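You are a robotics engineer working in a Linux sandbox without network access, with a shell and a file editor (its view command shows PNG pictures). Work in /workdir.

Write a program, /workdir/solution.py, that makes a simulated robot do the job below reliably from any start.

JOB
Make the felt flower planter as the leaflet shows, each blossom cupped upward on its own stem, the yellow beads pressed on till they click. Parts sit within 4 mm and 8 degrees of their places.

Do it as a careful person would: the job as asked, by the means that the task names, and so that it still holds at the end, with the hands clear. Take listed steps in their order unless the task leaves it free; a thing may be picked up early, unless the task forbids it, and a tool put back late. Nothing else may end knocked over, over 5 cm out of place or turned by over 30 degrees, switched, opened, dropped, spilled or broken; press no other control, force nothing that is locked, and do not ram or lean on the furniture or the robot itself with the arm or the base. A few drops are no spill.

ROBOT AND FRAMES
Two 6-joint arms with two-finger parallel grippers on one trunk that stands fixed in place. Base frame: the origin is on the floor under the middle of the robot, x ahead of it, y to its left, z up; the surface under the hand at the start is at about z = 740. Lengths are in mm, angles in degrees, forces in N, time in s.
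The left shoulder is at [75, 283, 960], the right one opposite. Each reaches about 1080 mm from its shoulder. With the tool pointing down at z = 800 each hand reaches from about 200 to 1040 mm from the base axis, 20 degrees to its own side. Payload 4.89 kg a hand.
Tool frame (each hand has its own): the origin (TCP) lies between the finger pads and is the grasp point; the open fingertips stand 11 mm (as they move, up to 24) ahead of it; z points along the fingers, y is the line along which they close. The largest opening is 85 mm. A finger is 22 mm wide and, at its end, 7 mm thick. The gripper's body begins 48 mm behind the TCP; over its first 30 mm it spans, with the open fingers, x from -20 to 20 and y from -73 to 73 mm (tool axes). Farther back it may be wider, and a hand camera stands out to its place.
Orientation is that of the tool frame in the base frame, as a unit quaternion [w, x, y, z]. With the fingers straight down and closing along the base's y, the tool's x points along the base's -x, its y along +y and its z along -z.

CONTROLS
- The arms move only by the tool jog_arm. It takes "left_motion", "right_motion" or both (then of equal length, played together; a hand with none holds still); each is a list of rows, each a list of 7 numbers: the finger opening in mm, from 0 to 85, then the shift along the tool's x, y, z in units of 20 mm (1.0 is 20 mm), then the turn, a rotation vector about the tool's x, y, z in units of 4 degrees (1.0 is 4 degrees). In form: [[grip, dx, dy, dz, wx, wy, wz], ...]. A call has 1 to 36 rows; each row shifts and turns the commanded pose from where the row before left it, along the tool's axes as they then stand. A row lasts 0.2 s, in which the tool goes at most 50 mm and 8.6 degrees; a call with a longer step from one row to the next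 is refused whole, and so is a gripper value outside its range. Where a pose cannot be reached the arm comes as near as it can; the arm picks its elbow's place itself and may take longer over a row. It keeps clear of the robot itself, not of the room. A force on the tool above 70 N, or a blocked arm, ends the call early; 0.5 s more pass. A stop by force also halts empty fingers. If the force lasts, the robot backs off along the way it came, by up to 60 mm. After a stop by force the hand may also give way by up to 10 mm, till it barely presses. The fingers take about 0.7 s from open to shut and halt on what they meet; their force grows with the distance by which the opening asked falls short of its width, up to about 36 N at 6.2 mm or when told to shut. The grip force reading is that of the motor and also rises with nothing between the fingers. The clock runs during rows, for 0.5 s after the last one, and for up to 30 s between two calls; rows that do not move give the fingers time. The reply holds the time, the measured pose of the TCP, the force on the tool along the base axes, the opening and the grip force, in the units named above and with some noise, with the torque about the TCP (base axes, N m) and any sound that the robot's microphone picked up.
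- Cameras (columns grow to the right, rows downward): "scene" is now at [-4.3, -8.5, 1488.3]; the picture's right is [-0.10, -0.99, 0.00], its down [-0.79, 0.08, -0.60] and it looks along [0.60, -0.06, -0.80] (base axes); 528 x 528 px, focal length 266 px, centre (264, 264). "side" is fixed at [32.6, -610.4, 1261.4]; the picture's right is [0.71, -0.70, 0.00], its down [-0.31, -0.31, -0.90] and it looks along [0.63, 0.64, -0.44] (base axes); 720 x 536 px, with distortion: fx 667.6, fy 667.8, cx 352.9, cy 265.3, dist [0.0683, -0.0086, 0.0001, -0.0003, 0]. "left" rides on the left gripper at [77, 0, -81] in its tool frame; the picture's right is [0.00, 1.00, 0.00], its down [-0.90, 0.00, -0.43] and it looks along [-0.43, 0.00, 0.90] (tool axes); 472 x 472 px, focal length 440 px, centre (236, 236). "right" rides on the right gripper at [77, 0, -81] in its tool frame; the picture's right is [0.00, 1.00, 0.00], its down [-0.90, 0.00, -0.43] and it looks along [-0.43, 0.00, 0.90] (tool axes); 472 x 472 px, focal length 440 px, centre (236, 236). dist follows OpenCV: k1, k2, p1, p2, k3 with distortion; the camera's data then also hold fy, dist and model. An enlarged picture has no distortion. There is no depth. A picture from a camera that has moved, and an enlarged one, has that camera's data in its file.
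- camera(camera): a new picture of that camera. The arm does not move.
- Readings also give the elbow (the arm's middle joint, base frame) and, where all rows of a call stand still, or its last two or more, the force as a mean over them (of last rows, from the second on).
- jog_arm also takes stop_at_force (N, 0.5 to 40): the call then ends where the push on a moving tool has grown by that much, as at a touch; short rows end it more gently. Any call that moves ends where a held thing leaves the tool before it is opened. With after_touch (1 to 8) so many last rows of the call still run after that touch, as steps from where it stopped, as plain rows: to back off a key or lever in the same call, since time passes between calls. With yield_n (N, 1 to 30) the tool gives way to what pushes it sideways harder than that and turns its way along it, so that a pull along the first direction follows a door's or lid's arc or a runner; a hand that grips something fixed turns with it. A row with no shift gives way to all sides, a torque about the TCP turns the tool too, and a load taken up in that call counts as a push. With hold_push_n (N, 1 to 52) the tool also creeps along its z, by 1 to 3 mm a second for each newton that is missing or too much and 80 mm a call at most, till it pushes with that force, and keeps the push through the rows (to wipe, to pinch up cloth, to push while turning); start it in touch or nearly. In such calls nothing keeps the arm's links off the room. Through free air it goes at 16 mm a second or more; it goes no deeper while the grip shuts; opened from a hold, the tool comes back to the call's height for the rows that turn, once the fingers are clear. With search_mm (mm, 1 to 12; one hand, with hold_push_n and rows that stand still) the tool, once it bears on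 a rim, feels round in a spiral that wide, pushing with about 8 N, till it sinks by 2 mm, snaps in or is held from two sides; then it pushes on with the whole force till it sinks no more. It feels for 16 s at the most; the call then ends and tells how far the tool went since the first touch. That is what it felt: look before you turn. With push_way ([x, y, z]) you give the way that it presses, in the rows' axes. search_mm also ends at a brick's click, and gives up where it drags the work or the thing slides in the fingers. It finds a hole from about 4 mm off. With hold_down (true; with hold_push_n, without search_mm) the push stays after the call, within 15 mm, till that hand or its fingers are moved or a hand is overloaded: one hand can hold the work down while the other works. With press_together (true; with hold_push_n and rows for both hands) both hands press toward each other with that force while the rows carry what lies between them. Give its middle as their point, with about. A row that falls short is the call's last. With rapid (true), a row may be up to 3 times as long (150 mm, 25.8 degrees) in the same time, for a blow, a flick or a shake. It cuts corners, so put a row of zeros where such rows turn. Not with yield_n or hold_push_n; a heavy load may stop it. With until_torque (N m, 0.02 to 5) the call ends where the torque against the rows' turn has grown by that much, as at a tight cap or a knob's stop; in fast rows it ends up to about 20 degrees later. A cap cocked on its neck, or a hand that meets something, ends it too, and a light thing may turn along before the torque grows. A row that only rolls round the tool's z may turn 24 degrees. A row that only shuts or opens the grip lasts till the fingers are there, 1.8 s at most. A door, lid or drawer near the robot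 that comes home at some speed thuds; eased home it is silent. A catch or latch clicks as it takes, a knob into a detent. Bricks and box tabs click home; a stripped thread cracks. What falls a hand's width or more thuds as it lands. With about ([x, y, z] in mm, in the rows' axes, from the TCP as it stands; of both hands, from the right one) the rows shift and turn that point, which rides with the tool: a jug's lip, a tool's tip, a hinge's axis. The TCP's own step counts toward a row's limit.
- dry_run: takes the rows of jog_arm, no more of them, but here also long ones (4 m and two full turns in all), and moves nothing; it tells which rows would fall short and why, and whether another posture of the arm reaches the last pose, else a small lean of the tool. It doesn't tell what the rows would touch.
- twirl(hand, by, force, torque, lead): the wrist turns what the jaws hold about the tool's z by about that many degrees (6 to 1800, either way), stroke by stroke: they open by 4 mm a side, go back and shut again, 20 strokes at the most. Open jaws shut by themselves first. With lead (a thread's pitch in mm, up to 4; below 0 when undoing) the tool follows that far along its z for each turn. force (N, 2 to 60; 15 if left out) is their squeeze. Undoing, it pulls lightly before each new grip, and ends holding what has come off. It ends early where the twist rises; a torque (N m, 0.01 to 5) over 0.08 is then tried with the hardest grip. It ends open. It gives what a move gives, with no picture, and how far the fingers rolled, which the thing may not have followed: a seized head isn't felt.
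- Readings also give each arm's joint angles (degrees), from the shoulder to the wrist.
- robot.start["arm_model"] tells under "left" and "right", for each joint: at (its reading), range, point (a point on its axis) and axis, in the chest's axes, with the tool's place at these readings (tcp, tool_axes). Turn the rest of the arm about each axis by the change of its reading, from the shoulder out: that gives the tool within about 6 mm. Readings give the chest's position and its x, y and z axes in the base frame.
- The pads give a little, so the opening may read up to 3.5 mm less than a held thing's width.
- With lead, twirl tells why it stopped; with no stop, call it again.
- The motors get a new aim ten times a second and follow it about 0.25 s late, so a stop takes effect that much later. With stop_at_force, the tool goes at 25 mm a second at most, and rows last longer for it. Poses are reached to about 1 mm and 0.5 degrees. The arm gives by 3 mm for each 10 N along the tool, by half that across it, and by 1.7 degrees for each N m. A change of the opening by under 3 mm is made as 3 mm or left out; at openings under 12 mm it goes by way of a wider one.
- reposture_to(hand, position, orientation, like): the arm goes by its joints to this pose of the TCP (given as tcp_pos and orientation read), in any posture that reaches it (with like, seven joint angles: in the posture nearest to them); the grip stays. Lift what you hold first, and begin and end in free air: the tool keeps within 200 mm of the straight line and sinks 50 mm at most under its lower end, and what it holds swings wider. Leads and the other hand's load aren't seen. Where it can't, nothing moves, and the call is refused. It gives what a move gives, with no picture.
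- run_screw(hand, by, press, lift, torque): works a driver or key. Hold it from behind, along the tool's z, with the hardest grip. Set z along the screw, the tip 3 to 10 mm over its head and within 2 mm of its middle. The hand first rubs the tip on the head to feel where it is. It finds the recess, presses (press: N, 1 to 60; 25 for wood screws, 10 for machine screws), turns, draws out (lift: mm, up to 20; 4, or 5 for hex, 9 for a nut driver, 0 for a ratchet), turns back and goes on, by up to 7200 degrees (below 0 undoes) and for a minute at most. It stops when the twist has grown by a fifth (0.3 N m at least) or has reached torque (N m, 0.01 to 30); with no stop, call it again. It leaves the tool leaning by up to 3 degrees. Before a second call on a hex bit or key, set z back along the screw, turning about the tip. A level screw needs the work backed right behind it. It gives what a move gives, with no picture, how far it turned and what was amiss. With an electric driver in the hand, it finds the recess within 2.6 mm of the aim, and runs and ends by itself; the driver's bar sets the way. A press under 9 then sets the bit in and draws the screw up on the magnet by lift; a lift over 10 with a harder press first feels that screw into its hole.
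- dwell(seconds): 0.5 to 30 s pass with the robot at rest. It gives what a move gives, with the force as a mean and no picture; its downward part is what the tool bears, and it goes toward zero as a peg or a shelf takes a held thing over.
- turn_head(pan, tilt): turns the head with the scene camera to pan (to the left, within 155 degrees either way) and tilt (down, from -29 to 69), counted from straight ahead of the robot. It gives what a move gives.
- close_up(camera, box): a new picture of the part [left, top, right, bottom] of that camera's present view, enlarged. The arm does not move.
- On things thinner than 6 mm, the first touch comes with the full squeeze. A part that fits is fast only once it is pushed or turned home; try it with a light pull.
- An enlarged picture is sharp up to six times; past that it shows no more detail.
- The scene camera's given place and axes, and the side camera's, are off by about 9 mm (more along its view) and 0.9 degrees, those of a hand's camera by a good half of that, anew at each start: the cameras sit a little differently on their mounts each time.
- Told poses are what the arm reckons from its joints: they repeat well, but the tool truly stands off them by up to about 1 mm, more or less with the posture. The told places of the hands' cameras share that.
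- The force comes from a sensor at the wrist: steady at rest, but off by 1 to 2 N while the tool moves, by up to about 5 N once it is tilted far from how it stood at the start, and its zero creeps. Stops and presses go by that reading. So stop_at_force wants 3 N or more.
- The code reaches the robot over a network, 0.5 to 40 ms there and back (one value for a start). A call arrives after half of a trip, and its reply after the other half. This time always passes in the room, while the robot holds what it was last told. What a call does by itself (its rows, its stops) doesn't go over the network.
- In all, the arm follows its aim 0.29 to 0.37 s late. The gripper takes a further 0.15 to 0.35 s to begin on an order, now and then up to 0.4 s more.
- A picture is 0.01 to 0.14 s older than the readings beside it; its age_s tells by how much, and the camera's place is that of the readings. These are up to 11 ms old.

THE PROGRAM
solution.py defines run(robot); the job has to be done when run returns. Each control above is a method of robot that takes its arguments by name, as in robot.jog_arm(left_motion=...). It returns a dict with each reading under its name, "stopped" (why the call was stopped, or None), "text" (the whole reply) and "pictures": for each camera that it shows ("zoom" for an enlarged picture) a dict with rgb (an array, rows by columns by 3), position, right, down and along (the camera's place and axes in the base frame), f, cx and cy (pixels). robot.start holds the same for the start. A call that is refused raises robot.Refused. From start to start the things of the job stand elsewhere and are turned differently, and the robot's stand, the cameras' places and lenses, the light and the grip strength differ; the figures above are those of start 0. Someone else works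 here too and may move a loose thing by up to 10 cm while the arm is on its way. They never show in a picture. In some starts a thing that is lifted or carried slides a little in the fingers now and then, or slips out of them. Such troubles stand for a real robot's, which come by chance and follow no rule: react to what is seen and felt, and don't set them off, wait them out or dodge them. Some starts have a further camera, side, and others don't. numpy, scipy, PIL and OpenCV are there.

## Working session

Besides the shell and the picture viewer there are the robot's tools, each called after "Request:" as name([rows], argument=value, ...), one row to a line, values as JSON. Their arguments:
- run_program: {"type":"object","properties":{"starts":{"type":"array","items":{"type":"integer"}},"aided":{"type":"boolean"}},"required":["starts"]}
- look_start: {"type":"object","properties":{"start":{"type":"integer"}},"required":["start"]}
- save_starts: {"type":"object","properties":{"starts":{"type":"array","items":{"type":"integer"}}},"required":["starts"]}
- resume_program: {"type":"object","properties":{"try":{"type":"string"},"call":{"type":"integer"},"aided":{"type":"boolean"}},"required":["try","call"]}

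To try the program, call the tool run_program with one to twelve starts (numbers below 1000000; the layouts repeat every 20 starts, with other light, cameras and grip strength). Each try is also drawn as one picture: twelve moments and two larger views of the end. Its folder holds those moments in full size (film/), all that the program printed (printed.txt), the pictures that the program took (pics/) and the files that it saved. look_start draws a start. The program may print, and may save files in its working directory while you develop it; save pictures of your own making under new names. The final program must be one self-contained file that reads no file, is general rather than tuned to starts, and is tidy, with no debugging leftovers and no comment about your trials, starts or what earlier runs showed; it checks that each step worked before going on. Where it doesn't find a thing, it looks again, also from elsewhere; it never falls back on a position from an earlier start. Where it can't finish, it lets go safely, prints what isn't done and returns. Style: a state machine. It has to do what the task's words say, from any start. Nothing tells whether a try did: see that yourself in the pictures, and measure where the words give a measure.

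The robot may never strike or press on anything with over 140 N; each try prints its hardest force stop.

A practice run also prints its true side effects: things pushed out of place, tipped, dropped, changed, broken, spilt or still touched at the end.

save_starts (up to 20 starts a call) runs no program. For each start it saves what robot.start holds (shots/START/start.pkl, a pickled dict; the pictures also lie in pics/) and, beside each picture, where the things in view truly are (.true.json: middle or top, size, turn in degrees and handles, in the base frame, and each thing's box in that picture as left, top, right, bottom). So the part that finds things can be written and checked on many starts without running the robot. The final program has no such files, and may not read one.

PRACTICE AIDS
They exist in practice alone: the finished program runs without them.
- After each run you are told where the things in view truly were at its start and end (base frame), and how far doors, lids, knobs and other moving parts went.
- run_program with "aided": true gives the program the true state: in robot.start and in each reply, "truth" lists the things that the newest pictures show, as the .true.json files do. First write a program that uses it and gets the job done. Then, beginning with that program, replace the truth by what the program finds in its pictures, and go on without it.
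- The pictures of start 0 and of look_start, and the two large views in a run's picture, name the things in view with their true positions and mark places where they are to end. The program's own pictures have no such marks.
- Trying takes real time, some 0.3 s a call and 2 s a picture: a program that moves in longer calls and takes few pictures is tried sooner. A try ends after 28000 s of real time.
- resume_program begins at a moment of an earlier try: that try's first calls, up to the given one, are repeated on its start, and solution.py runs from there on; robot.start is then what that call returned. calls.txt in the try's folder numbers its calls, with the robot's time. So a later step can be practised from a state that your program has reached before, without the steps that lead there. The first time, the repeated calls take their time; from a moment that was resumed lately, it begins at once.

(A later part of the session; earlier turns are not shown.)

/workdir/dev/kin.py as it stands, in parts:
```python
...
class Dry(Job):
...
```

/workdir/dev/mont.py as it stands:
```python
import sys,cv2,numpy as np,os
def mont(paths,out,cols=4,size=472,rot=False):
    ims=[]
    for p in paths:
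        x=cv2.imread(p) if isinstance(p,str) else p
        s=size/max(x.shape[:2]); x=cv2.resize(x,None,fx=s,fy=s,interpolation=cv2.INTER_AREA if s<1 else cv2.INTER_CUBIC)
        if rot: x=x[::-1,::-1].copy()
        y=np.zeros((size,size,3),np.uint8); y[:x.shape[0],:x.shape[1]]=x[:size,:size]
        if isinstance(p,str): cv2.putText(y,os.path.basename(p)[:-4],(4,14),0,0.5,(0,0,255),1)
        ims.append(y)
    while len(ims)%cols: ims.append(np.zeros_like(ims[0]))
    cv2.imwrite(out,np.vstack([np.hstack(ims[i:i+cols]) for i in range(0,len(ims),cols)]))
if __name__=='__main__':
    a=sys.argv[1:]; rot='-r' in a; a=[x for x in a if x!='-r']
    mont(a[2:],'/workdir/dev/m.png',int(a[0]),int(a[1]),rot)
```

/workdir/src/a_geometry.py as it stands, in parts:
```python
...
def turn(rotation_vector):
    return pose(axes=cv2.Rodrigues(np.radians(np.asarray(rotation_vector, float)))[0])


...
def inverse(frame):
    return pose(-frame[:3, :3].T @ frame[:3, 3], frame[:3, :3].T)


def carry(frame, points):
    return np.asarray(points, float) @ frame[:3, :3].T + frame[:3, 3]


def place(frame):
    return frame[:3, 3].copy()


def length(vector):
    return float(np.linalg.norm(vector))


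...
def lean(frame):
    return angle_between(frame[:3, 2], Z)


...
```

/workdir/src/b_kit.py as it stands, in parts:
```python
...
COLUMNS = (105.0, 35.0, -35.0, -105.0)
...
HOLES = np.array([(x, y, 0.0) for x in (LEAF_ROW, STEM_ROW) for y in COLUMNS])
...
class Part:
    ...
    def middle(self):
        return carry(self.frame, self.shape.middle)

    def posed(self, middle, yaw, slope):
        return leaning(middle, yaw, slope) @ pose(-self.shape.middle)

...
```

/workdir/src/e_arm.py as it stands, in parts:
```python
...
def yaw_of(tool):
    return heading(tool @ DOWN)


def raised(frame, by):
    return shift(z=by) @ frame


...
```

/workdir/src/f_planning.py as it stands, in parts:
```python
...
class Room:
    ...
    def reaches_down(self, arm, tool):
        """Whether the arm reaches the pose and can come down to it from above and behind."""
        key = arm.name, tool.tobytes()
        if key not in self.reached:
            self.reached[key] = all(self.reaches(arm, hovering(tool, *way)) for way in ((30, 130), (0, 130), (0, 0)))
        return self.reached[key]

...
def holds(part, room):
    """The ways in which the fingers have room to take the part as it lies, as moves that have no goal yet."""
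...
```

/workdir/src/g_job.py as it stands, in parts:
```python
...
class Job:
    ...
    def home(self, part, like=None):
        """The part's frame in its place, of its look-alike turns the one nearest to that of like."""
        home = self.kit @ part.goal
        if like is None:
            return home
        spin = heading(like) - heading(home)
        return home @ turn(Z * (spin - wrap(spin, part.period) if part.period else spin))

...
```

```bash
cd /workdir; r=runs/016_start23; python3 dev/mont.py 4 400 $r/012_locate.jpg $r/015_aim.jpg $r/072_aim.jpg $r/10[12]_aim.jpg runs/016_start22/149_aim.jpg runs/016_start22/152_aim.jpg runs/016_start28/119_aim.jpg runs/016_start28/122_aim.jpg; grep -A22 "PICK bead of flower 3" runs/016_start28/log.txt | tail -23 | cut -c1-170; echo; grep -B8 -A3 "!!! Trouble('it stopped" runs/016_start22/log.txt | cut -c1-170
```

```text
  494.6 PICK bead of flower 3 cpu 61
  498.0       r 13 {'stop_at_force': 4.0} [ 666.8 -379.8  777. ] yaw 46.8 tilt 0.3 open 26.7 gf 0.0 F [-0.2, 0.3, 0.9] 
  499.3       r 1  [ 666.8 -379.8  777. ] yaw 46.8 tilt 0.3 open 14.8 gf 22.9 F [-0.1, 0.0, 1.0] 
  500.3       r 2  [ 667.  -379.8  797. ] yaw 46.8 tilt 0.3 open 14.8 gf 23.3 F [0.1, 0.0, 0.0] 
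  500.3 AIM bead of flower 3 cpu 61
  504.3       r 16  [630.5 -76.8 914.4] yaw 45.2 tilt 0.2 open 14.8 gf 22.6 F [-0.2, 0.0, 0.6] 
  504.3    fit 119_aim share 0.83 n 176 d [1.78 0.03 0.04] rot [0.93 0.92 0.  ] at [629.33 -78.06 893.37]
  504.3    fit 120_aim share 0.87 n 43 d [0.   0.01 0.  ] rot [-0.28 -0.02 -0.  ] at [622.61 -84.12 862.74]
  504.3 INSERT bead of flower 3 cpu 62
  506.0       r 4  [624.  -83.5 901.2] yaw 45.2 tilt 1.2 open 14.8 gf 22.6 F [-0.3, 0.1, 0.7] 
  507.5       r 5 {'stop_at_force': 4.0} [624.5 -83.6 897.8] yaw 45.2 tilt 1.2 open 14.8 gf 22.6 F [-0.2, 0.0, 1.7] ["stopped in row 5 (right hand): the force on the tool
  507.5    !!! Trouble('it stopped 6 mm short')
  507.5 RECOVER bead of flower 3 cpu 62
  508.5       r 2  [623.9 -83.5 917.9] yaw 45.2 tilt 1.2 open 14.8 gf 22.9 F [0.0, -0.7, 0.1] 
  508.5 AIM bead of flower 3 cpu 62
  509.6       r 2  [631.7 -74.8 919.8] yaw 45.2 tilt 1.4 open 14.8 gf 23.2 F [-0.3, -0.2, 0.6] 
  509.6    fit 122_aim share 0.77 n 177 d [-2.32  0.17 -0.01] rot [-0.54 -2.3  -0.  ] at [632.43 -73.61 895.98]
  509.6    fit 123_aim share 0.85 n 42 d [-0.    0.01 -0.  ] rot [-0.14 -0.06  0.  ] at [622.54 -84.37 862.74]
  509.6 INSERT bead of flower 3 cpu 62
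  511.3       r 4  [622.4 -84.7 903.6] yaw 45.1 tilt 1.3 open 14.8 gf 22.7 F [-0.3, 0.0, 0.8] 
  512.9       r 5 {'stop_at_force': 4.0} [622.4 -84.8 894.7] yaw 45.1 tilt 1.3 open 14.8 gf 23.3 F [-0.8, -0.3, 0.8] 
  514.2       r 1  [622.4 -84.8 894.7] yaw 45.1 tilt 1.3 open 22.0 gf 0.1 F [-0.3, -0.2, 0.8] 
  515.4       r 3  [622.  -84.7 949.7] yaw 45.1 tilt 1.3 open 22.0 gf 0.1 F [-0.1, 0.2, 0.0] 

  617.1       r 2  [492.8 -73.6 792.6] yaw 4.4 tilt 0.2 open 14.4 gf 22.6 F [-0.1, -1.3, -0.3] 
  617.1 AIM bead of flower 2 cpu 75
  620.4       r 12  [628.6  85.6 949.5] yaw 0.1 tilt 0.1 open 14.4 gf 22.4 F [0.1, -1.8, 0.5] 
  620.4    fit 149_aim share 0.62 n 175 d [0.95 0.18 0.02] rot [0.24 3.25 0.  ] at [633.65  85.81 927.68]
  620.4    fit 150_aim share 0.94 n 44 d [ 0.03 -0.01 -0.  ] rot [-0.05  0.26  0.  ] at [623.78  85.46 898.65]
  620.4 INSERT bead of flower 2 cpu 75
  622.1       r 4  [617.5  85.6 937. ] yaw 0.1 tilt 3.3 open 14.4 gf 22.3 F [0.2, -1.3, 0.6] 
  623.4       r 5 {'stop_at_force': 4.0} [617.8  85.8 936.3] yaw 0.1 tilt 3.3 open 14.4 gf 22.9 F [-0.1, -1.5, 1.5] ["stopped in row 4 (right hand): the force on the tool
  623.4    !!! Trouble('it stopped 8 mm short')
  623.4 RECOVER bead of flower 2 cpu 75
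  624.5       r 2  [617.8  84.9 956. ] yaw 0.1 tilt 3.3 open 14.4 gf 22.3 F [0.2, -1.8, 0.0] 
  624.5 AIM bead of flower 2 cpu 75
```

View /workdir/dev/m.png

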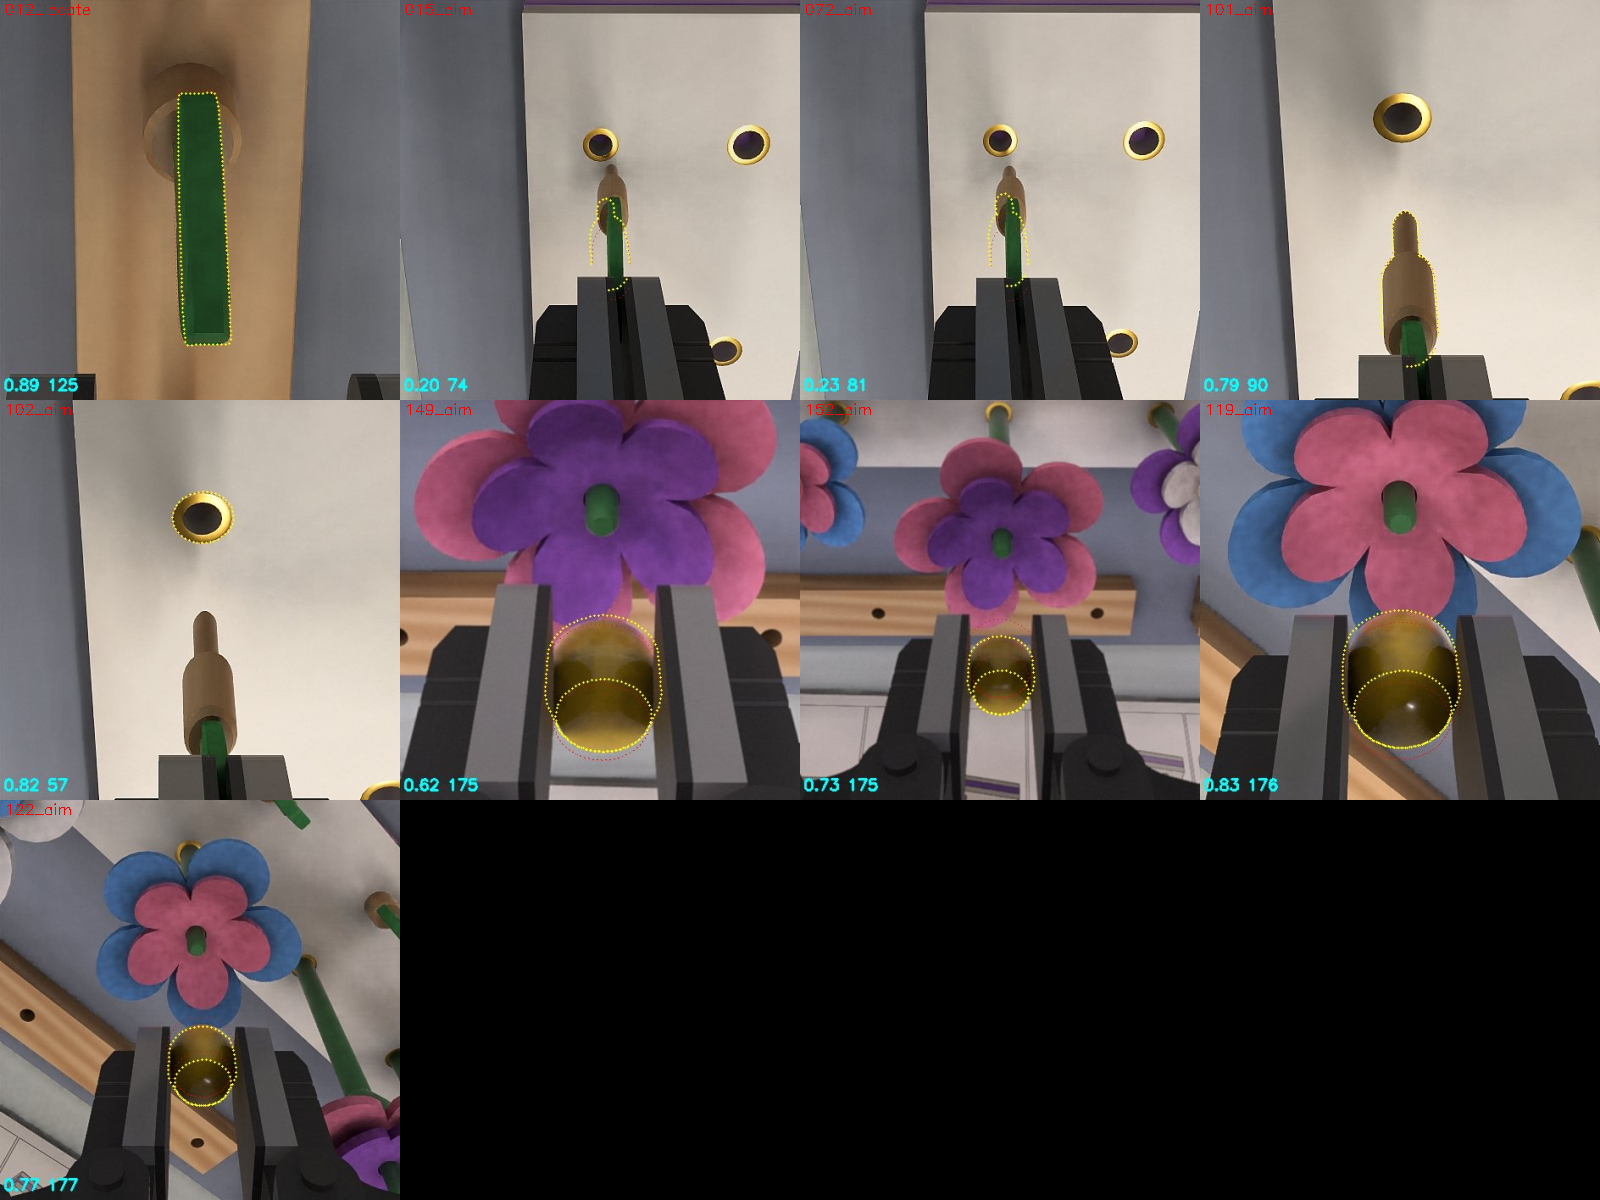

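```bash
cd /workdir; grep -B7 -A12 "!!! Trouble('the fingers met" runs/016_start30/log.txt | cut -c1-175; echo; grep -B14 -A1 "LOCATE small pink" runs/016_start30/log.txt | tail -16 | cut -c1-150; echo; grep -B4 -A16 "!!! Trouble('the right arm was stopped" runs/016_start27/log.txt | cut -c1-150;  echo; grep -B3 -A16 "!!! Trouble('the left arm was stopped" runs/016_start22/log.txt | cut -c1-150; grep -B3 -A9 "!!! Trouble('it is not where" runs/016_start22/log.txt | cut -c1-150
```

```text
  151.4 CHOOSE bead of flower 1 cpu 18
  151.4 LOCATE bead of flower 3 cpu 18
  151.4    plan bead of flower 3: right home False width 15.0 cost 14.3 pick yaw -14 tilt 14 put yaw -30 tilt 62 lean 88->12 foot 225.0
  155.3       r 4  [ 800.3 -313.7  821. ] yaw -14.2 tilt 14.0 open 27.8 gf 0.1 F [0.6, -0.1, -0.2] 
  155.3    fit 045_locate share 0.82 n 168 d [ 0.03 -0.12 -0.09] rot [0.18 0.16 0.51] at [ 813.35 -316.55  746.84]
  155.3 PICK bead of flower 3 cpu 21
  158.7       r 12 {'stop_at_force': 4.0} [ 800.5 -313.3  771. ] yaw -13.7 tilt 14.0 open 27.8 gf 0.0 F [0.2, -1.1, 0.1] ["stopped in row 12 (right hand): the force on the too
  158.7    !!! Trouble('the fingers met something on the way down')
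  158.7 RECOVER bead of flower 3 cpu 21
  160.1       r 4  [ 800.  -313.4  821.1] yaw -13.7 tilt 14.0 open 27.8 gf 0.1 F [0.5, -1.3, -0.5] 
  160.1 CHOOSE bead of flower 3 cpu 21
  160.1 LOCATE bead of flower 3 cpu 21
  160.1    plan bead of flower 3: right home False width 15.0 cost 14.3 pick yaw -14 tilt 14 put yaw -30 tilt 62 lean 88->12 foot 225.0
  164.3       r 2  [ 800.  -313.3  820.8] yaw -13.7 tilt 14.2 open 27.8 gf 0.0 F [0.4, -1.2, -0.4] 
  164.3    fit 048_locate share 0.82 n 168 d [ 0.04 -0.06 -0.1 ] rot [0.14 0.1  0.08] at [ 813.38 -316.59  746.83]
  164.3 PICK bead of flower 3 cpu 24
  167.7       r 12 {'stop_at_force': 4.0} [ 800.2 -313.1  767.1] yaw -13.7 tilt 14.2 open 27.8 gf 0.0 F [0.0, 0.2, 2.0] 
  168.9       r 1  [ 800.2 -313.7  766.3] yaw -13.7 tilt 14.2 open 14.8 gf 22.6 F [0.7, -0.8, 0.7] 
  170.0       r 2  [ 800.1 -313.7  786.4] yaw -13.7 tilt 14.2 open 14.8 gf 21.8 F [0.4, -1.0, -0.4] 
  170.0 SET_DOWN bead of flower 3 cpu 24

  426.9       r 13 {'stop_at_force': 4.0} [ 640.4 -300.3  785.6] yaw 71.8 tilt 0.2 open 48.5 gf 0.2 F [0.3, 0.3, 0.0] 
  428.1       r 1  [ 640.4 -300.3  785.6] yaw 71.8 tilt 0.2 open 36.3 gf 20.9 F [0.1, 0.2, 0.0] 
  429.4       r 3  [ 640.2 -300.5  807.9] yaw 71.8 tilt 0.2 open 36.3 gf 20.9 F [0.5, 0.0, -0.2] 
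  429.4 AIM small pink blossom of flower 3 cpu 52
  432.7       r 13  [ 630.6 -113.5  929. ] yaw 71.8 tilt 0.2 open 36.3 gf 20.8 F [-0.1, -0.4, 0.9] 
  432.7    fit 108_aim share 0.82 n 306 d [-0.4   0.14  0.88] rot [-0.67 -0.29 -0.03] at [ 629.48 -112.85  906.19]
  432.7    fit 109_aim share 0.78 n 43 d [-0.01  0.01 -0.  ] rot [-0.34 -0.13  0.  ] at [ 622.47 -134.2   860.94]
  432.7 INSERT small pink blossom of flower 3 cpu 52
  434.9       r 6  [ 623.8 -135.1  901.4] yaw 71.8 tilt 0.9 open 36.3 gf 20.9 F [-0.3, -0.5, 0.3] 
  437.1       r 8 {'stop_at_force': 4.0} [ 623.5 -135.3  886.2] yaw 71.8 tilt 0.9 open 36.3 gf 21.2 F [0.4, -0.4, -0.1] 
  438.4       r 1  [ 623.4 -135.3  886.1] yaw 71.8 tilt 0.9 open 43.7 gf 0.0 F [0.3, -0.3, -0.2] 
  439.7       r 3  [ 623.8 -135.3  941.2] yaw 71.8 tilt 0.9 open 43.7 gf 0.1 F [0.2, 0.0, -0.2] 
  439.7 VERIFY small pink blossom of flower 3 cpu 52
  439.7    fit 110_verify share 0.93 n 318 d [-0.22  0.03  0.05] rot [ -0.01  -0.6  -14.04] at [ 622.43 -134.76  860.51]
  439.7 LOCATE small pink blossom of flower 3 cpu 52
  439.7    plan small pink blossom of flower 3: right home True width 36.6 cost 16.8 pick yaw 58 tilt 1 put yaw 72 tilt 0 lean 1->0 foot 188.0

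  590.5       r 1  [374.8  -1.6 768.5] yaw -21.0 tilt 0.3 open 14.8 gf 19.9 F [0.7, 0.2, 0.3] 
  591.5       r 2  [374.8  -1.6 789. ] yaw -21.0 tilt 0.3 open 14.8 gf 20.0 F [0.4, 0.0, -0.4] 
  591.5 AIM bead of flower 4 cpu 77
  593.2       r 13  [374.7  -1.5 949.2] yaw -21.0 tilt 0.3 open 9.6 gf 3.5 F [0.4, 0.2, 0.4] ['stopped in row 6 (right hand): the held thing left the 
  593.2    !!! Trouble('the right arm was stopped: stopped in row 6 (right hand): the held thing left the tool; the commanded pose is now the measured
  593.2 RECOVER bead of flower 4 cpu 77
  594.5       r 1  [374.7  -1.5 949.3] yaw -21.0 tilt 0.3 open 22.3 gf 0.1 F [0.6, 0.4, 0.0] ['heard: thud']
  595.9       r 4  [374.7  -1.4 999.1] yaw -21.0 tilt 0.3 open 22.3 gf 0.2 F [0.3, 0.0, 0.1] 
  595.9 CHOOSE bead of flower 4 cpu 77
  595.9 SEARCH bead of flower 4 cpu 77
  597.6       r 5  [ 335.7   -2.4 1010.8] yaw -0.1 tilt 9.8 open 85.3 gf 0.1 F [0.6, 0.3, -0.4] 
  597.6    examine bead of flower 4 [ 406.87 -162.01  740.09] area 152
  600.8       r 12  [ 382.9 -118.9  914.6] yaw -74.8 tilt 0.3 open 85.3 gf 0.1 F [0.2, 0.3, 0.4] 
  604.0       r 12  [ 355.4 -141.5  913.1] yaw 0.1 tilt 5.0 open 85.3 gf 0.0 F [0.6, 0.4, 0.4] 
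  604.0    -> True [ 403.62 -159.14  747.34] axis [0. 0. 1.]
  604.0 CHOOSE bead of flower 4 cpu 78
  604.0 LOCATE bead of flower 4 cpu 78
  604.0    plan bead of flower 4: right home True width 15.0 cost 3.7 pick yaw 2 tilt 0 put yaw 0 tilt 0 lean 0->0 foot 188.0
  608.2       r 4  [ 403.  -159.4  823.2] yaw 1.5 tilt 0.3 open 27.5 gf 0.1 F [0.6, 0.2, 0.4] 
  608.2    fit 143_locate share 0.87 n 175 d [0.1  0.25 0.05] rot [0. 0. 0.] at [ 403.72 -158.9   747.39]
  608.2 PICK bead of flower 4 cpu 81

  212.9       l 2  [774.77   1.8  795.07] yaw 0.1 tilt 0.3 open 12.4 gf 16.5 F [0.3, -0.3, -0.6] 
  212.9 SET_DOWN bead of flower 4 cpu 30
  215.6       l 18  [576.27 -15.57 885.17] yaw 0.3 tilt 0.2 open 9.6 gf 0.0 F [-0.1, -0.1, -0.7] ['stopped in row 10 (left hand): the held thing left 
  215.6    !!! Trouble('the left arm was stopped: stopped in row 10 (left hand): the held thing left the tool; the commanded pose is now the measured 
  215.6 RECOVER bead of flower 4 cpu 31
  216.7       l 1  [576.17 -15.87 885.47] yaw 0.3 tilt 0.2 open 22.4 gf 0.1 F [0.4, -0.2, -0.6] 
  218.2       l 4  [575.87 -15.97 935.27] yaw 0.3 tilt 0.2 open 22.4 gf 0.1 F [0.2, 0.1, -0.2] 
  218.2 CHOOSE bead of flower 4 cpu 31
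  218.2 SEARCH bead of flower 4 cpu 31
  220.4       l 4  [ 545.57  -14.48 1018.87] yaw 0.3 tilt 10.0 open 85.2 gf 0.0 F [0.0, -0.2, -0.1] 
  220.4    examine bead of flower 4 [726.02 -66.29 749.66] area 208
  223.7       l 12  [685.4  -83.13 931.37] yaw 74.8 tilt 0.1 open 85.2 gf 0.1 F [-0.2, 0.4, -0.5] 
  228.0       l 4  [714.4  -86.32 841.57] yaw 77.8 tilt 12.1 open 85.2 gf 0.0 F [0.4, 0.2, -0.3] 
  228.0    -> True [719.93 -65.87 757.21] axis [0.22 0.98 0.02]
  228.0 CHOOSE bead of flower 4 cpu 34
  231.6       l 13  [568.26  15.83 900.47] yaw 0.1 tilt 5.2 open 85.2 gf 0.1 F [0.5, 0.1, -0.4] 
  231.6 VERIFY leaf of flower 3 cpu 34
  231.6    fit 066_verify share 0.97 n 161 d [ 1.   -0.13 -1.02] rot [-0.11 -0.25  0.16] at [584.17  15.18 817.13]
  231.6 CHOOSE leaf of flower 3 cpu 34
  233.2       l 3  [567.19 -54.27 899.97] yaw 0.1 tilt 5.0 open 85.2 gf 0.1 F [0.2, 0.2, -0.8] 
  146.9    plan bead of flower 3: right home False width 15.0 cost 7.9 pick yaw -0 tilt 0 put yaw 0 tilt 0 lean 0->0 foot 188.0
  155.7       r 11  [709.4 -19.4 830.4] yaw 0.1 tilt 0.2 open 26.8 gf 0.1 F [0.1, -0.6, -0.1] 
  155.7    fit 044_locate share 0.09 n 175 d [ 2.65 -0.16  0.03] rot [0. 0. 0.] at [711.82 -19.9  756.95]
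  155.7    !!! Trouble('it is not where it was')
  155.7 RECOVER bead of flower 3 cpu 18
  157.4       r 4  [709.2 -19.5 880.4] yaw 0.0 tilt 0.2 open 26.8 gf 0.0 F [-0.3, -0.5, -0.5] 
  157.4 CHOOSE bead of flower 3 cpu 18
  157.4 SEARCH bead of flower 3 cpu 18
  159.2       r 5  [ 669.5  -20.1 1019.2] yaw 0.0 tilt 9.9 open 84.8 gf 0.0 F [0.5, -0.8, -0.5] 
  159.2    examine bead of flower 3 [678.79  33.33 749.66] area 144
  162.4       r 12  [662.3   0.9 930.7] yaw 75.1 tilt 0.0 open 84.8 gf 0.1 F [0.3, -1.2, -0.4] 
  162.4    -> True [677.4   33.01 756.92] axis [0. 0. 1.]
  162.4 CHOOSE bead of flower 3 cpu 19
```

```bash
cd /workdir; grep "plan short stem of flower 1" runs/016_start28/log.txt | cut -c1-150; cat > dev/mc2.py <<'EOF'
# parts on the planter's top: what has to be cleared
from kin import *
import base
rng=np.random.default_rng(int(sys.argv[1])); kinds=sys.argv[3:]
for n in range(int(sys.argv[2])):
    i=int(rng.integers(20)); j=Dry(i); j.verbose=None
    k=int(rng.choice([k for k,p in enumerate(j.parts) if p.kind in kinds])); p=j.parts[k]
    for q in j.parts[16:]: q.frame=j.true[q]
    for q in j.parts[:k]: q.frame=j.home(q); q.rests='fitted'; q.done=True
    room=j.room(p)
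    while True:
        xy=carry(j.kit,(rng.uniform(-35,35),rng.uniform(-130,130),0))
        slope={'bead':rng.choice([0,90])}.get(p.kind,rng.choice([0,0,180]))
        fr=p.posed(xy,rng.uniform(0,360),slope)@turn(Z*rng.uniform(0,72)*p.blossom)
        l=carry(inverse(j.kit)@fr,p.shape.points)
        fr=raised(fr,-l[:,2].min())
        pts=carry(fr,p.shape.points); mid=carry(fr,p.shape.middle)
        if room.tree.query(pts)[0].min()>2 and min(length((carry(j.kit,h)-mid)[:2]) for h in HOLES)>p.shape.size*.4+4: break
    p.frame=fr; p.rests='loose'; j.part=p; t=time.process_time()
    leaves=sorted(j.parts[:4],key=p.gap_to); cols=sorted(range(4),key=lambda c:abs(COLUMNS[c]-(mid-place(j.kit))[1]))
    flower=lambda c:[q for q in j.parts[4:k] if q.column==c]
    res=[]
    for name,gone in (('-',[]),('1 leaf',leaves[:1]),('2 leaves',leaves[:2]),('1 flower',flower(cols[0])),('2 leaves+flower',leaves[:2]+flower(cols[0])),('2 flowers',flower(cols[0])+flower(cols[1]))):
        r=j.room(p,*gone); j.leaflet_foot=197
        H=holds(p,r)
        ok=[m for m in H if any(r.reaches_down(a,p.frame@inverse(m.hold)) for a in j.arms)]
        if ok:
            m=min(ok,key=lambda m:m.cost); tl=p.frame@inverse(m.hold); res.append(f'{name}: {len(ok)} (yaw {yaw_of(tl):.0f} tilt {180-lean(tl):.0f})')
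            if len(res)>1 or not gone: break
    print(i,k,p.kind,slope,(p.middle()-place(j.kit)).round(0),res,flush=True)
EOF
cd dev; (timeout 400 python3 mc2.py 1 24 large small > o1.txt 2>&1 & timeout 400 python3 mc2.py 2 16 small bead > o2.txt 2>&1; wait); cat o1.txt o2.txt | sort -k3,3
```

```text
  180.9    plan short stem of flower 1: left home True width 16.0 cost 4.1 pick yaw 45 tilt 0 put yaw 45 tilt 0 lean 0->0 foot 188.0
11 18 bead 90 [23. 12.  8.] ['1 flower: 10 (yaw -124 tilt 14)', '2 leaves+flower: 10 (yaw -124 tilt 14)']
15 16 bead 0 [ 25. -16.   7.] ['2 flowers: 179 (yaw -45 tilt 0)']
16 16 bead 0 [-29. -64.   7.] ['-: 2 (yaw -0 tilt 14)']
17 16 bead 90 [  0. 121.   8.] ['1 flower: 21 (yaw -112 tilt 0)', '2 leaves+flower: 104 (yaw -112 tilt 0)']
2 17 bead 0 [28. 95.  7.] ['1 flower: 144 (yaw 45 tilt 14)', '2 leaves+flower: 271 (yaw -90 tilt 14)']
7 16 bead 0 [  33. -119.    7.] ['1 flower: 470 (yaw -90 tilt 0)', '2 leaves+flower: 556 (yaw -90 tilt 0)']
8 19 bead 90 [13. 91.  8.] ['1 flower: 24 (yaw 146 tilt 28)', '2 leaves+flower: 48 (yaw 146 tilt 28)']
11 10 large 0 [ -1. -75.   6.] ['1 leaf: 3 (yaw -67 tilt 62)', '2 leaves: 3 (yaw -67 tilt 62)']
14 10 large 0 [-23.  -4.   6.] ['2 leaves: 16 (yaw -10 tilt 14)', '1 flower: 38 (yaw 62 tilt 0)']
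14 10 large 0 [14.  6.  6.] ['1 flower: 12 (yaw 120 tilt 14)', '2 leaves+flower: 22 (yaw 120 tilt 14)']
17 9 large 0 [-11.  66.   6.] ['1 leaf: 4 (yaw -154 tilt 14)', '2 leaves: 11 (yaw -154 tilt 62)']
17 9 large 0 [-18.  70.   6.] ['1 leaf: 12 (yaw -146 tilt 52)', '2 leaves: 14 (yaw -146 tilt 52)']
19 10 large 0 [19.  7.  6.] ['1 flower: 3 (yaw 106 tilt 14)', '2 leaves+flower: 26 (yaw 70 tilt 0)']
19 9 large 0 [34. 67.  6.] ['1 flower: 34 (yaw -48 tilt 0)', '2 leaves+flower: 50 (yaw -48 tilt 0)']
3 10 large 0 [ 26. -79.   6.] ['-: 5 (yaw -46 tilt 52)']
3 8 large 0 [  1. -62.   6.] ['-: 1 (yaw 77 tilt 14)']
5 11 large 0 [-20.  72.   6.] ['1 flower: 22 (yaw 132 tilt 28)', '2 leaves+flower: 53 (yaw -84 tilt 28)']
6 11 large 180 [22. 75.  5.] ['1 flower: 2 (yaw 29 tilt 52)', '2 leaves+flower: 13 (yaw -79 tilt 28)']
1 12 small 0 [   2. -128.    6.] ['1 leaf: 31 (yaw -127 tilt 28)', '2 leaves: 31 (yaw -127 tilt 28)']
12 13 small 0 [  3. -55.   6.] ['2 flowers: 71 (yaw 120 tilt 0)']
12 13 small 0 [16. 79.  6.] ['1 flower: 18 (yaw 121 tilt 28)', '2 leaves+flower: 79 (yaw -95 tilt 28)']
13 13 small 0 [ 4. 70.  6.] ['2 leaves+flower: 75 (yaw -63 tilt 28)', '2 flowers: 67 (yaw 9 tilt 0)']
14 12 small 0 [ 21. -80.   6.] ['1 flower: 35 (yaw 64 tilt 14)', '2 leaves+flower: 110 (yaw 100 tilt 0)']
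15 14 small 0 [  -7. -128.    6.] ['1 leaf: 31 (yaw -147 tilt 28)', '2 leaves: 31 (yaw -147 tilt 28)']
15 14 small 180 [  8. -56.   6.] ['2 flowers: 8 (yaw 108 tilt 0)']
16 12 small 0 [-24.  67.   6.] ['2 leaves: 9 (yaw 8 tilt 40)', '1 flower: 26 (yaw -136 tilt 0)']
16 14 small 0 [-2. 50.  6.] ['1 flower: 6 (yaw -110 tilt 0)', '2 leaves+flower: 61 (yaw -110 tilt 0)']
16 15 small 0 [ -2. -59.   6.] ['1 flower: 2 (yaw 122 tilt 14)', '2 leaves+flower: 3 (yaw 122 tilt 14)']
3 13 small 180 [ 6. 88.  6.] ['1 flower: 2 (yaw 153 tilt 52)', '2 leaves+flower: 15 (yaw -99 tilt 14)']
5 12 small 0 [ 9. 72.  6.] ['1 flower: 2 (yaw 99 tilt 14)', '2 leaves+flower: 48 (yaw 99 tilt 28)']
6 13 small 0 [-18. -63.   6.] ['2 leaves: 9 (yaw -158 tilt 52)', '2 leaves+flower: 48 (yaw -14 tilt 28)']
7 13 small 0 [-8. 59.  6.] ['1 flower: 30 (yaw 56 tilt 0)', '2 leaves+flower: 65 (yaw 56 tilt 0)']
7 15 small 180 [ 32. -61.   6.] ['2 flowers: 31 (yaw -50 tilt 0)']
8 12 small 0 [ 4. -0.  6.] ['2 flowers: 53 (yaw -101 tilt 0)']
8 14 small 0 [-15. -74.   6.] ['1 flower: 70 (yaw 53 tilt 0)', '2 leaves+flower: 164 (yaw 53 tilt 0)']
8 15 small 180 [8. 1. 6.] ['2 flowers: 11 (yaw -5 tilt 0)']
9 12 small 180 [-15.  -4.   6.] ['2 leaves+flower: 6 (yaw 24 tilt 28)', '2 flowers: 16 (yaw -48 tilt 0)']
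```

```bash
cd /workdir; ls; wc -l src/*; cat dev/build.sh; cat src/a_geometry.py src/b_kit.py
```

```text
__pycache__
dev
pics
runs
shots
solution.py
src
start0
  109 src/a_geometry.py
  190 src/b_kit.py
  265 src/c_vision.py
  248 src/d_finding.py
  208 src/e_arm.py
  286 src/f_planning.py
  559 src/g_job.py
 1865 total
#!/bin/bash
# build.sh [tail.py ...] : joins the sources into solution.py, with optional development tails
cd /workdir; cat src/*.py "$@" > solution.py; python3 -m py_compile solution.py && wc -l solution.py
"""Builds the felt flower planter: leaves, stems, large and small blossoms, then the beads.

Lengths are in mm and angles in degrees. A pose is a 4 x 4 matrix. Every part has its own frame,
with z along its axis and the origin at its foot.
"""
import itertools
from collections import Counter
from dataclasses import dataclass, replace
from enum import Enum, auto
from functools import lru_cache
from typing import Iterable

import cv2
import numpy as np
from scipy.optimize import least_squares, linear_sum_assignment
from scipy.spatial import cKDTree
from scipy.spatial.transform import Rotation

# ---------------------------------------------------------------------------------------------
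# Poses
# ---------------------------------------------------------------------------------------------

X, Y, Z = np.eye(3)
RANDOM = np.random.default_rng(0)


def pose(at=(0, 0, 0), axes=np.eye(3)):
    frame = np.eye(4)
    frame[:3, :3], frame[:3, 3] = axes, at
    return frame


def shift(x=0.0, y=0.0, z=0.0):
    return pose((x, y, z))


def turn(rotation_vector):
    return pose(axes=cv2.Rodrigues(np.radians(np.asarray(rotation_vector, float)))[0])


def rotation_vector(frame):
    return Rotation.from_matrix(frame[:3, :3]).as_rotvec(degrees=True)


def inverse(frame):
    return pose(-frame[:3, :3].T @ frame[:3, 3], frame[:3, :3].T)


def carry(frame, points):
    return np.asarray(points, float) @ frame[:3, :3].T + frame[:3, 3]


def place(frame):
    return frame[:3, 3].copy()


def length(vector):
    return float(np.linalg.norm(vector))


def unit(vector):
    return vector / max(length(vector), 1e-9)


def angle_between(a, b):
    return float(np.degrees(np.arctan2(length(np.cross(a, b)), a @ b)))


def swing(a, b):
    """The shortest turn that takes direction a to direction b."""
    axis = np.cross(a, b)
    return turn(unit(axis if length(axis) > 1e-9 else X) * angle_between(a, b))


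def lean(frame):
    return angle_between(frame[:3, 2], Z)


def heading(frame):
    """The turn about z that is left once the frame is stood upright."""
    return bearing((swing(frame[:3, 2], Z) @ frame)[:3, 0])


def wrap(angle, period=360.0):
    return (angle + period / 2) % period - period / 2


def leaning(at, yaw, slope):
    """A frame whose z leans by slope toward its own -x, as seen from above."""
    return pose(at) @ turn(Z * yaw) @ turn(Y * -slope)


def bearing(vector):
    return float(np.degrees(np.arctan2(vector[1], vector[0])))


def ring(radius, z=0.0, count=32):
    angles = np.linspace(0, 2 * np.pi, count, endpoint=False)
    return np.c_[radius * np.cos(angles), radius * np.sin(angles), np.full(count, float(z))]


def lathe(*profile):
    return np.vstack([ring(radius, z) for z, radius in profile])


def corners(low, high):
    return np.array(list(itertools.product(*zip(low, high))), float)


# ---------------------------------------------------------------------------------------------
# The kit. Its frame lies in the middle of the planter's top, with x away from the bow.
# ---------------------------------------------------------------------------------------------

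# The leaflet's flowers from left to right: stem, large blossom, small blossom.
FLOWERS = (('short', 'purple', 'white'), ('long', 'pink', 'purple'),
           ('short', 'blue', 'pink'), ('long', 'white', 'blue'))
KINDS = ('leaf', 'stem', 'large', 'small', 'bead')
BLOSSOM_COLOURS = ('pink', 'purple', 'blue', 'white')

COLUMNS = (105.0, 35.0, -35.0, -105.0)
LEAF_ROW, STEM_ROW = -22.0, 18.0
HOLES = np.array([(x, y, 0.0) for x in (LEAF_ROW, STEM_ROW) for y in COLUMNS])
EYELET_RADII = (5.0,) * 4 + (6.0,) * 4
TABLE_TOP, BOARD_TOP, RACK_TOP, STAND_TOP = -43.0, -34.0, -18.0, -24.8

# Boxes (low corner, high corner), the highest first: planter, two racks, board, table.
FIXTURES = np.array([((-42.5, -140, -60), (42.5, 140, 0)),
                     ((120, -110, -60), (150, 110, RACK_TOP)),
                     ((120, 149, -60), (150, 327, RACK_TOP)),
                     ((-90, -340, -60), (170, 340, BOARD_TOP)),
                     ((-900, -1500, -200), (900, 1500, TABLE_TOP))], float)
LABEL = (-88, 186, BOARD_TOP), (-68, 335, BOARD_TOP)
# The leaflet leans back behind the board; its foot is given from the nearest to the farthest it may stand.
LEAFLET_FEET, LEAFLET_SLOPE, LEAFLET_HEIGHT = (188.0, 197.0, 208.0, 225.0), 20.0, 280.0

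# Where the board holds the parts' feet.
HOLDERS = {'leaf': [(135, y, -32.0) for y in (90, 30, -30, -90)],
           'stem': [(135, y, BOARD_TOP) for y in (310, 262, 214, 166)],
           'large': [(x, y, STAND_TOP) for x in (53, -35) for y in (293, 205)],
           'small': [(x, y, STAND_TOP) for x in (35, -40) for y in (-200, -278)]}
BEAD_PEGS = [(114, y, BOARD_TOP) for y in (-165, -213, -261, -309)]

LEAF_DEPTH, STEM_DEPTH, PIN, FELT = 14.0, 20.0, 16.0, 3.0
STEM_LENGTHS = {'short': 105.0, 'long': 140.0}
# The radius at which the petals' middles lie, a petal's radius, and the cup's curvature and rise.
PETALS = {'large': (18.4, 10.65, 0.0075, 0.8), 'small': (12.3, 7.15, 0.0238, -0.3)}
BLADE = ((26, 3.8), (30, 7.3), (35, 10.3), (40, 11.9), (45, 12.4), (50, 11.6), (55, 10.0), (60, 7.4),
         (65, 4.3), (71, 0.4))
BEAD_HEIGHT, BEAD_RADIUS = 14.5, 7.5
FACE_AREAS = {'leaf': 750, 'stem': 1100, 'large': 2050, 'small': 930, 'bead': 200}


class Shape:
    """Convex pieces with their colours, and marks: rings that show as edges, with the way they face."""

    def __init__(self, pieces, colours, marks=()):
        self.pieces, self.colours, self.marks = pieces, colours, list(marks)
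        heights = np.vstack(pieces)[:, 2]
        self.middle = Z * (heights.min() + heights.max()) / 2
        self.top, self.size = heights.max(), np.ptp(np.vstack(pieces), axis=0).max()
        self.points = np.vstack([piece[::2] for piece in pieces] + [np.outer(np.arange(0, self.top, 5), Z)])


def leaf_shape(sunk=False):
    blade = np.array([(x, side * half, z) for x in (-2, 2) for side in (-1, 1) for z, half in BLADE], float)
    collar = lathe((LEAF_DEPTH, 6), (25.2, 6), (26, 5.2))
    peg = lathe((0, 2), (1.5, 3), (LEAF_DEPTH, 3))
    return Shape([blade] if sunk else [blade, collar, peg], ['green', 'wood', 'wood'])


def stem_shape(size, seen_from=0.0):
    top = STEM_LENGTHS[size]
    seat = top - PIN
    pin = lathe((max(seat, seen_from), 2.5), (top - 2.5, 2.5), (top, 1.5))
    if seen_from > seat:
        return Shape([pin], ['green'])
    foot = ((seen_from, 4),) if seen_from else ((0, 3), (1.5, 4))
    return Shape([lathe(*foot, (seat - 20, 4)), lathe((seat - 20, 4), (seat - 12, 8), (seat, 8)), pin], ['green'] * 3)


def blossom_shape(kind, colour):
    middle, radius, curve, rise = PETALS[kind]
    pieces = [lathe((1, 0.7 * middle), (FELT, 0.7 * middle))]
    for k in range(5):
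        rim = carry(turn(Z * (72 * k - 90)), ring(radius) + X * middle)
        rim[:, 2] = rise + curve * (rim ** 2).sum(1)
        pieces.append(np.vstack([rim, rim + Z * FELT]))
    return Shape(pieces, [colour] * 6, [(ring(3.0, FELT + 0.3), Z), (ring(3.0), -Z)])


def bead_shape():
    """Its foot is the flat end with the chamfered hole; the other end is domed."""
    body = lathe((0, 5.5), (2.7, BEAD_RADIUS), (9.5, BEAD_RADIUS), (13.5, 6), (BEAD_HEIGHT, 2))
    return Shape([body], ['yellow'], [(ring(6, 13.5), Z), (ring(5.5), -Z), (ring(3.5), -Z)])


def eyelet_shape(number):
    return Shape([ring(EYELET_RADII[number])], ['brass'])


@dataclass(eq=False)
class Part:
    """kind is one of KINDS; sort is a stem's size or a blossom's colour."""

    kind: str
    sort: str
    column: int
    frame: np.ndarray = None
    rests: str = 'loose'        # in its 'holder', 'loose', in the 'hand', or 'fitted' to the planter
    last_seen: np.ndarray = None
    clicked: bool = False
    done: bool = False

    def __post_init__(self):
        self.shape = self.seen_shape(free=True)

    def __str__(self):
        noun = 'blossom' if self.blossom else ''
        words = (self.kind, self.sort, noun) if self.blossom else (self.sort, self.kind)
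        return ' '.join(filter(None, words)) + f' of flower {self.column + 1}'

    @property
    def blossom(self):
        return self.kind in PETALS

    @property
    def colour(self):
        return self.sort if self.blossom else 'yellow' if self.kind == 'bead' else 'green'

    @property
    def period(self):
        """The turn about its axis after which the part looks the same; 0 for a round one."""
        return 72.0 if self.blossom else 180.0 if self.kind == 'leaf' else 0.0

    def seen_shape(self, free=False):
        """The shape without what is sunk in a hole."""
        sunk = not free and self.rests in ('holder', 'fitted')
        if self.kind == 'leaf':
            return leaf_shape(sunk)
        if self.kind == 'stem':
            return stem_shape(self.sort, sunk * (STEM_DEPTH if self.rests == 'fitted' else RACK_TOP - BOARD_TOP))
        return blossom_shape(self.kind, self.sort) if self.blossom else bead_shape()

    def held_shape(self, way, ratio):
        """What shows in fingers that close along way. A leaf is squashed to the ratio, and may have its blade hidden."""
        if self.kind != 'leaf':
            return self.shape
        first = int(abs(way[0]) > 0.8)
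        pieces = [piece - np.outer(piece @ way, way) * (1 - np.clip(ratio, 0.6, 1)) for piece in self.shape.pieces]
        return Shape(pieces[first:], self.shape.colours[first:])

    @property
    def goal(self):
        """Where the part's foot belongs, in the kit's frame."""
        y = COLUMNS[self.column]
        if self.kind == 'leaf':
            return shift(LEAF_ROW, y, -LEAF_DEPTH)
        if self.kind == 'stem':
            return shift(STEM_ROW, y, -STEM_DEPTH)
        return shift(STEM_ROW, y, STEM_LENGTHS[FLOWERS[self.column][0]] - STEM_DEPTH - self.travel)

    @property
    def travel(self):
        """How far the part goes from where it first meets its hole or pin till it is home."""
        return {'leaf': LEAF_DEPTH, 'stem': STEM_DEPTH, 'large': PIN, 'small': PIN - FELT,
                'bead': PIN - 2 * FELT}[self.kind]

    def bears(self, other):
        """Whether the other part belongs on top of this one."""
        return self.column == other.column and self.kind != 'leaf' and KINDS.index(self.kind) < KINDS.index(other.kind)

    def points(self):
        return carry(self.frame, self.shape.points)

    def pieces(self):
        return [carry(self.frame, piece) for piece in self.shape.pieces]

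    def gap_to(self, other):
        return cKDTree(self.points()).query(other.points())[0].min()

    def middle(self):
        return carry(self.frame, self.shape.middle)

    def posed(self, middle, yaw, slope):
        return leaning(middle, yaw, slope) @ pose(-self.shape.middle)

    def lose(self):
        self.last_seen = self.last_seen if self.frame is None else self.middle()
        self.frame, self.rests = None, 'loose'


def parts_in_order():
    """The parts in the leaflet's order; within a step the low flowers come first."""
    columns = sorted(range(4), key=lambda column: STEM_LENGTHS[FLOWERS[column][0]])
    return ([Part('leaf', '', column) for column in range(4)]
            + [Part(kind, FLOWERS[column][k], column) for k, kind in enumerate(KINDS[1:4]) for column in columns]
            + [Part('bead', '', column) for column in columns])
```

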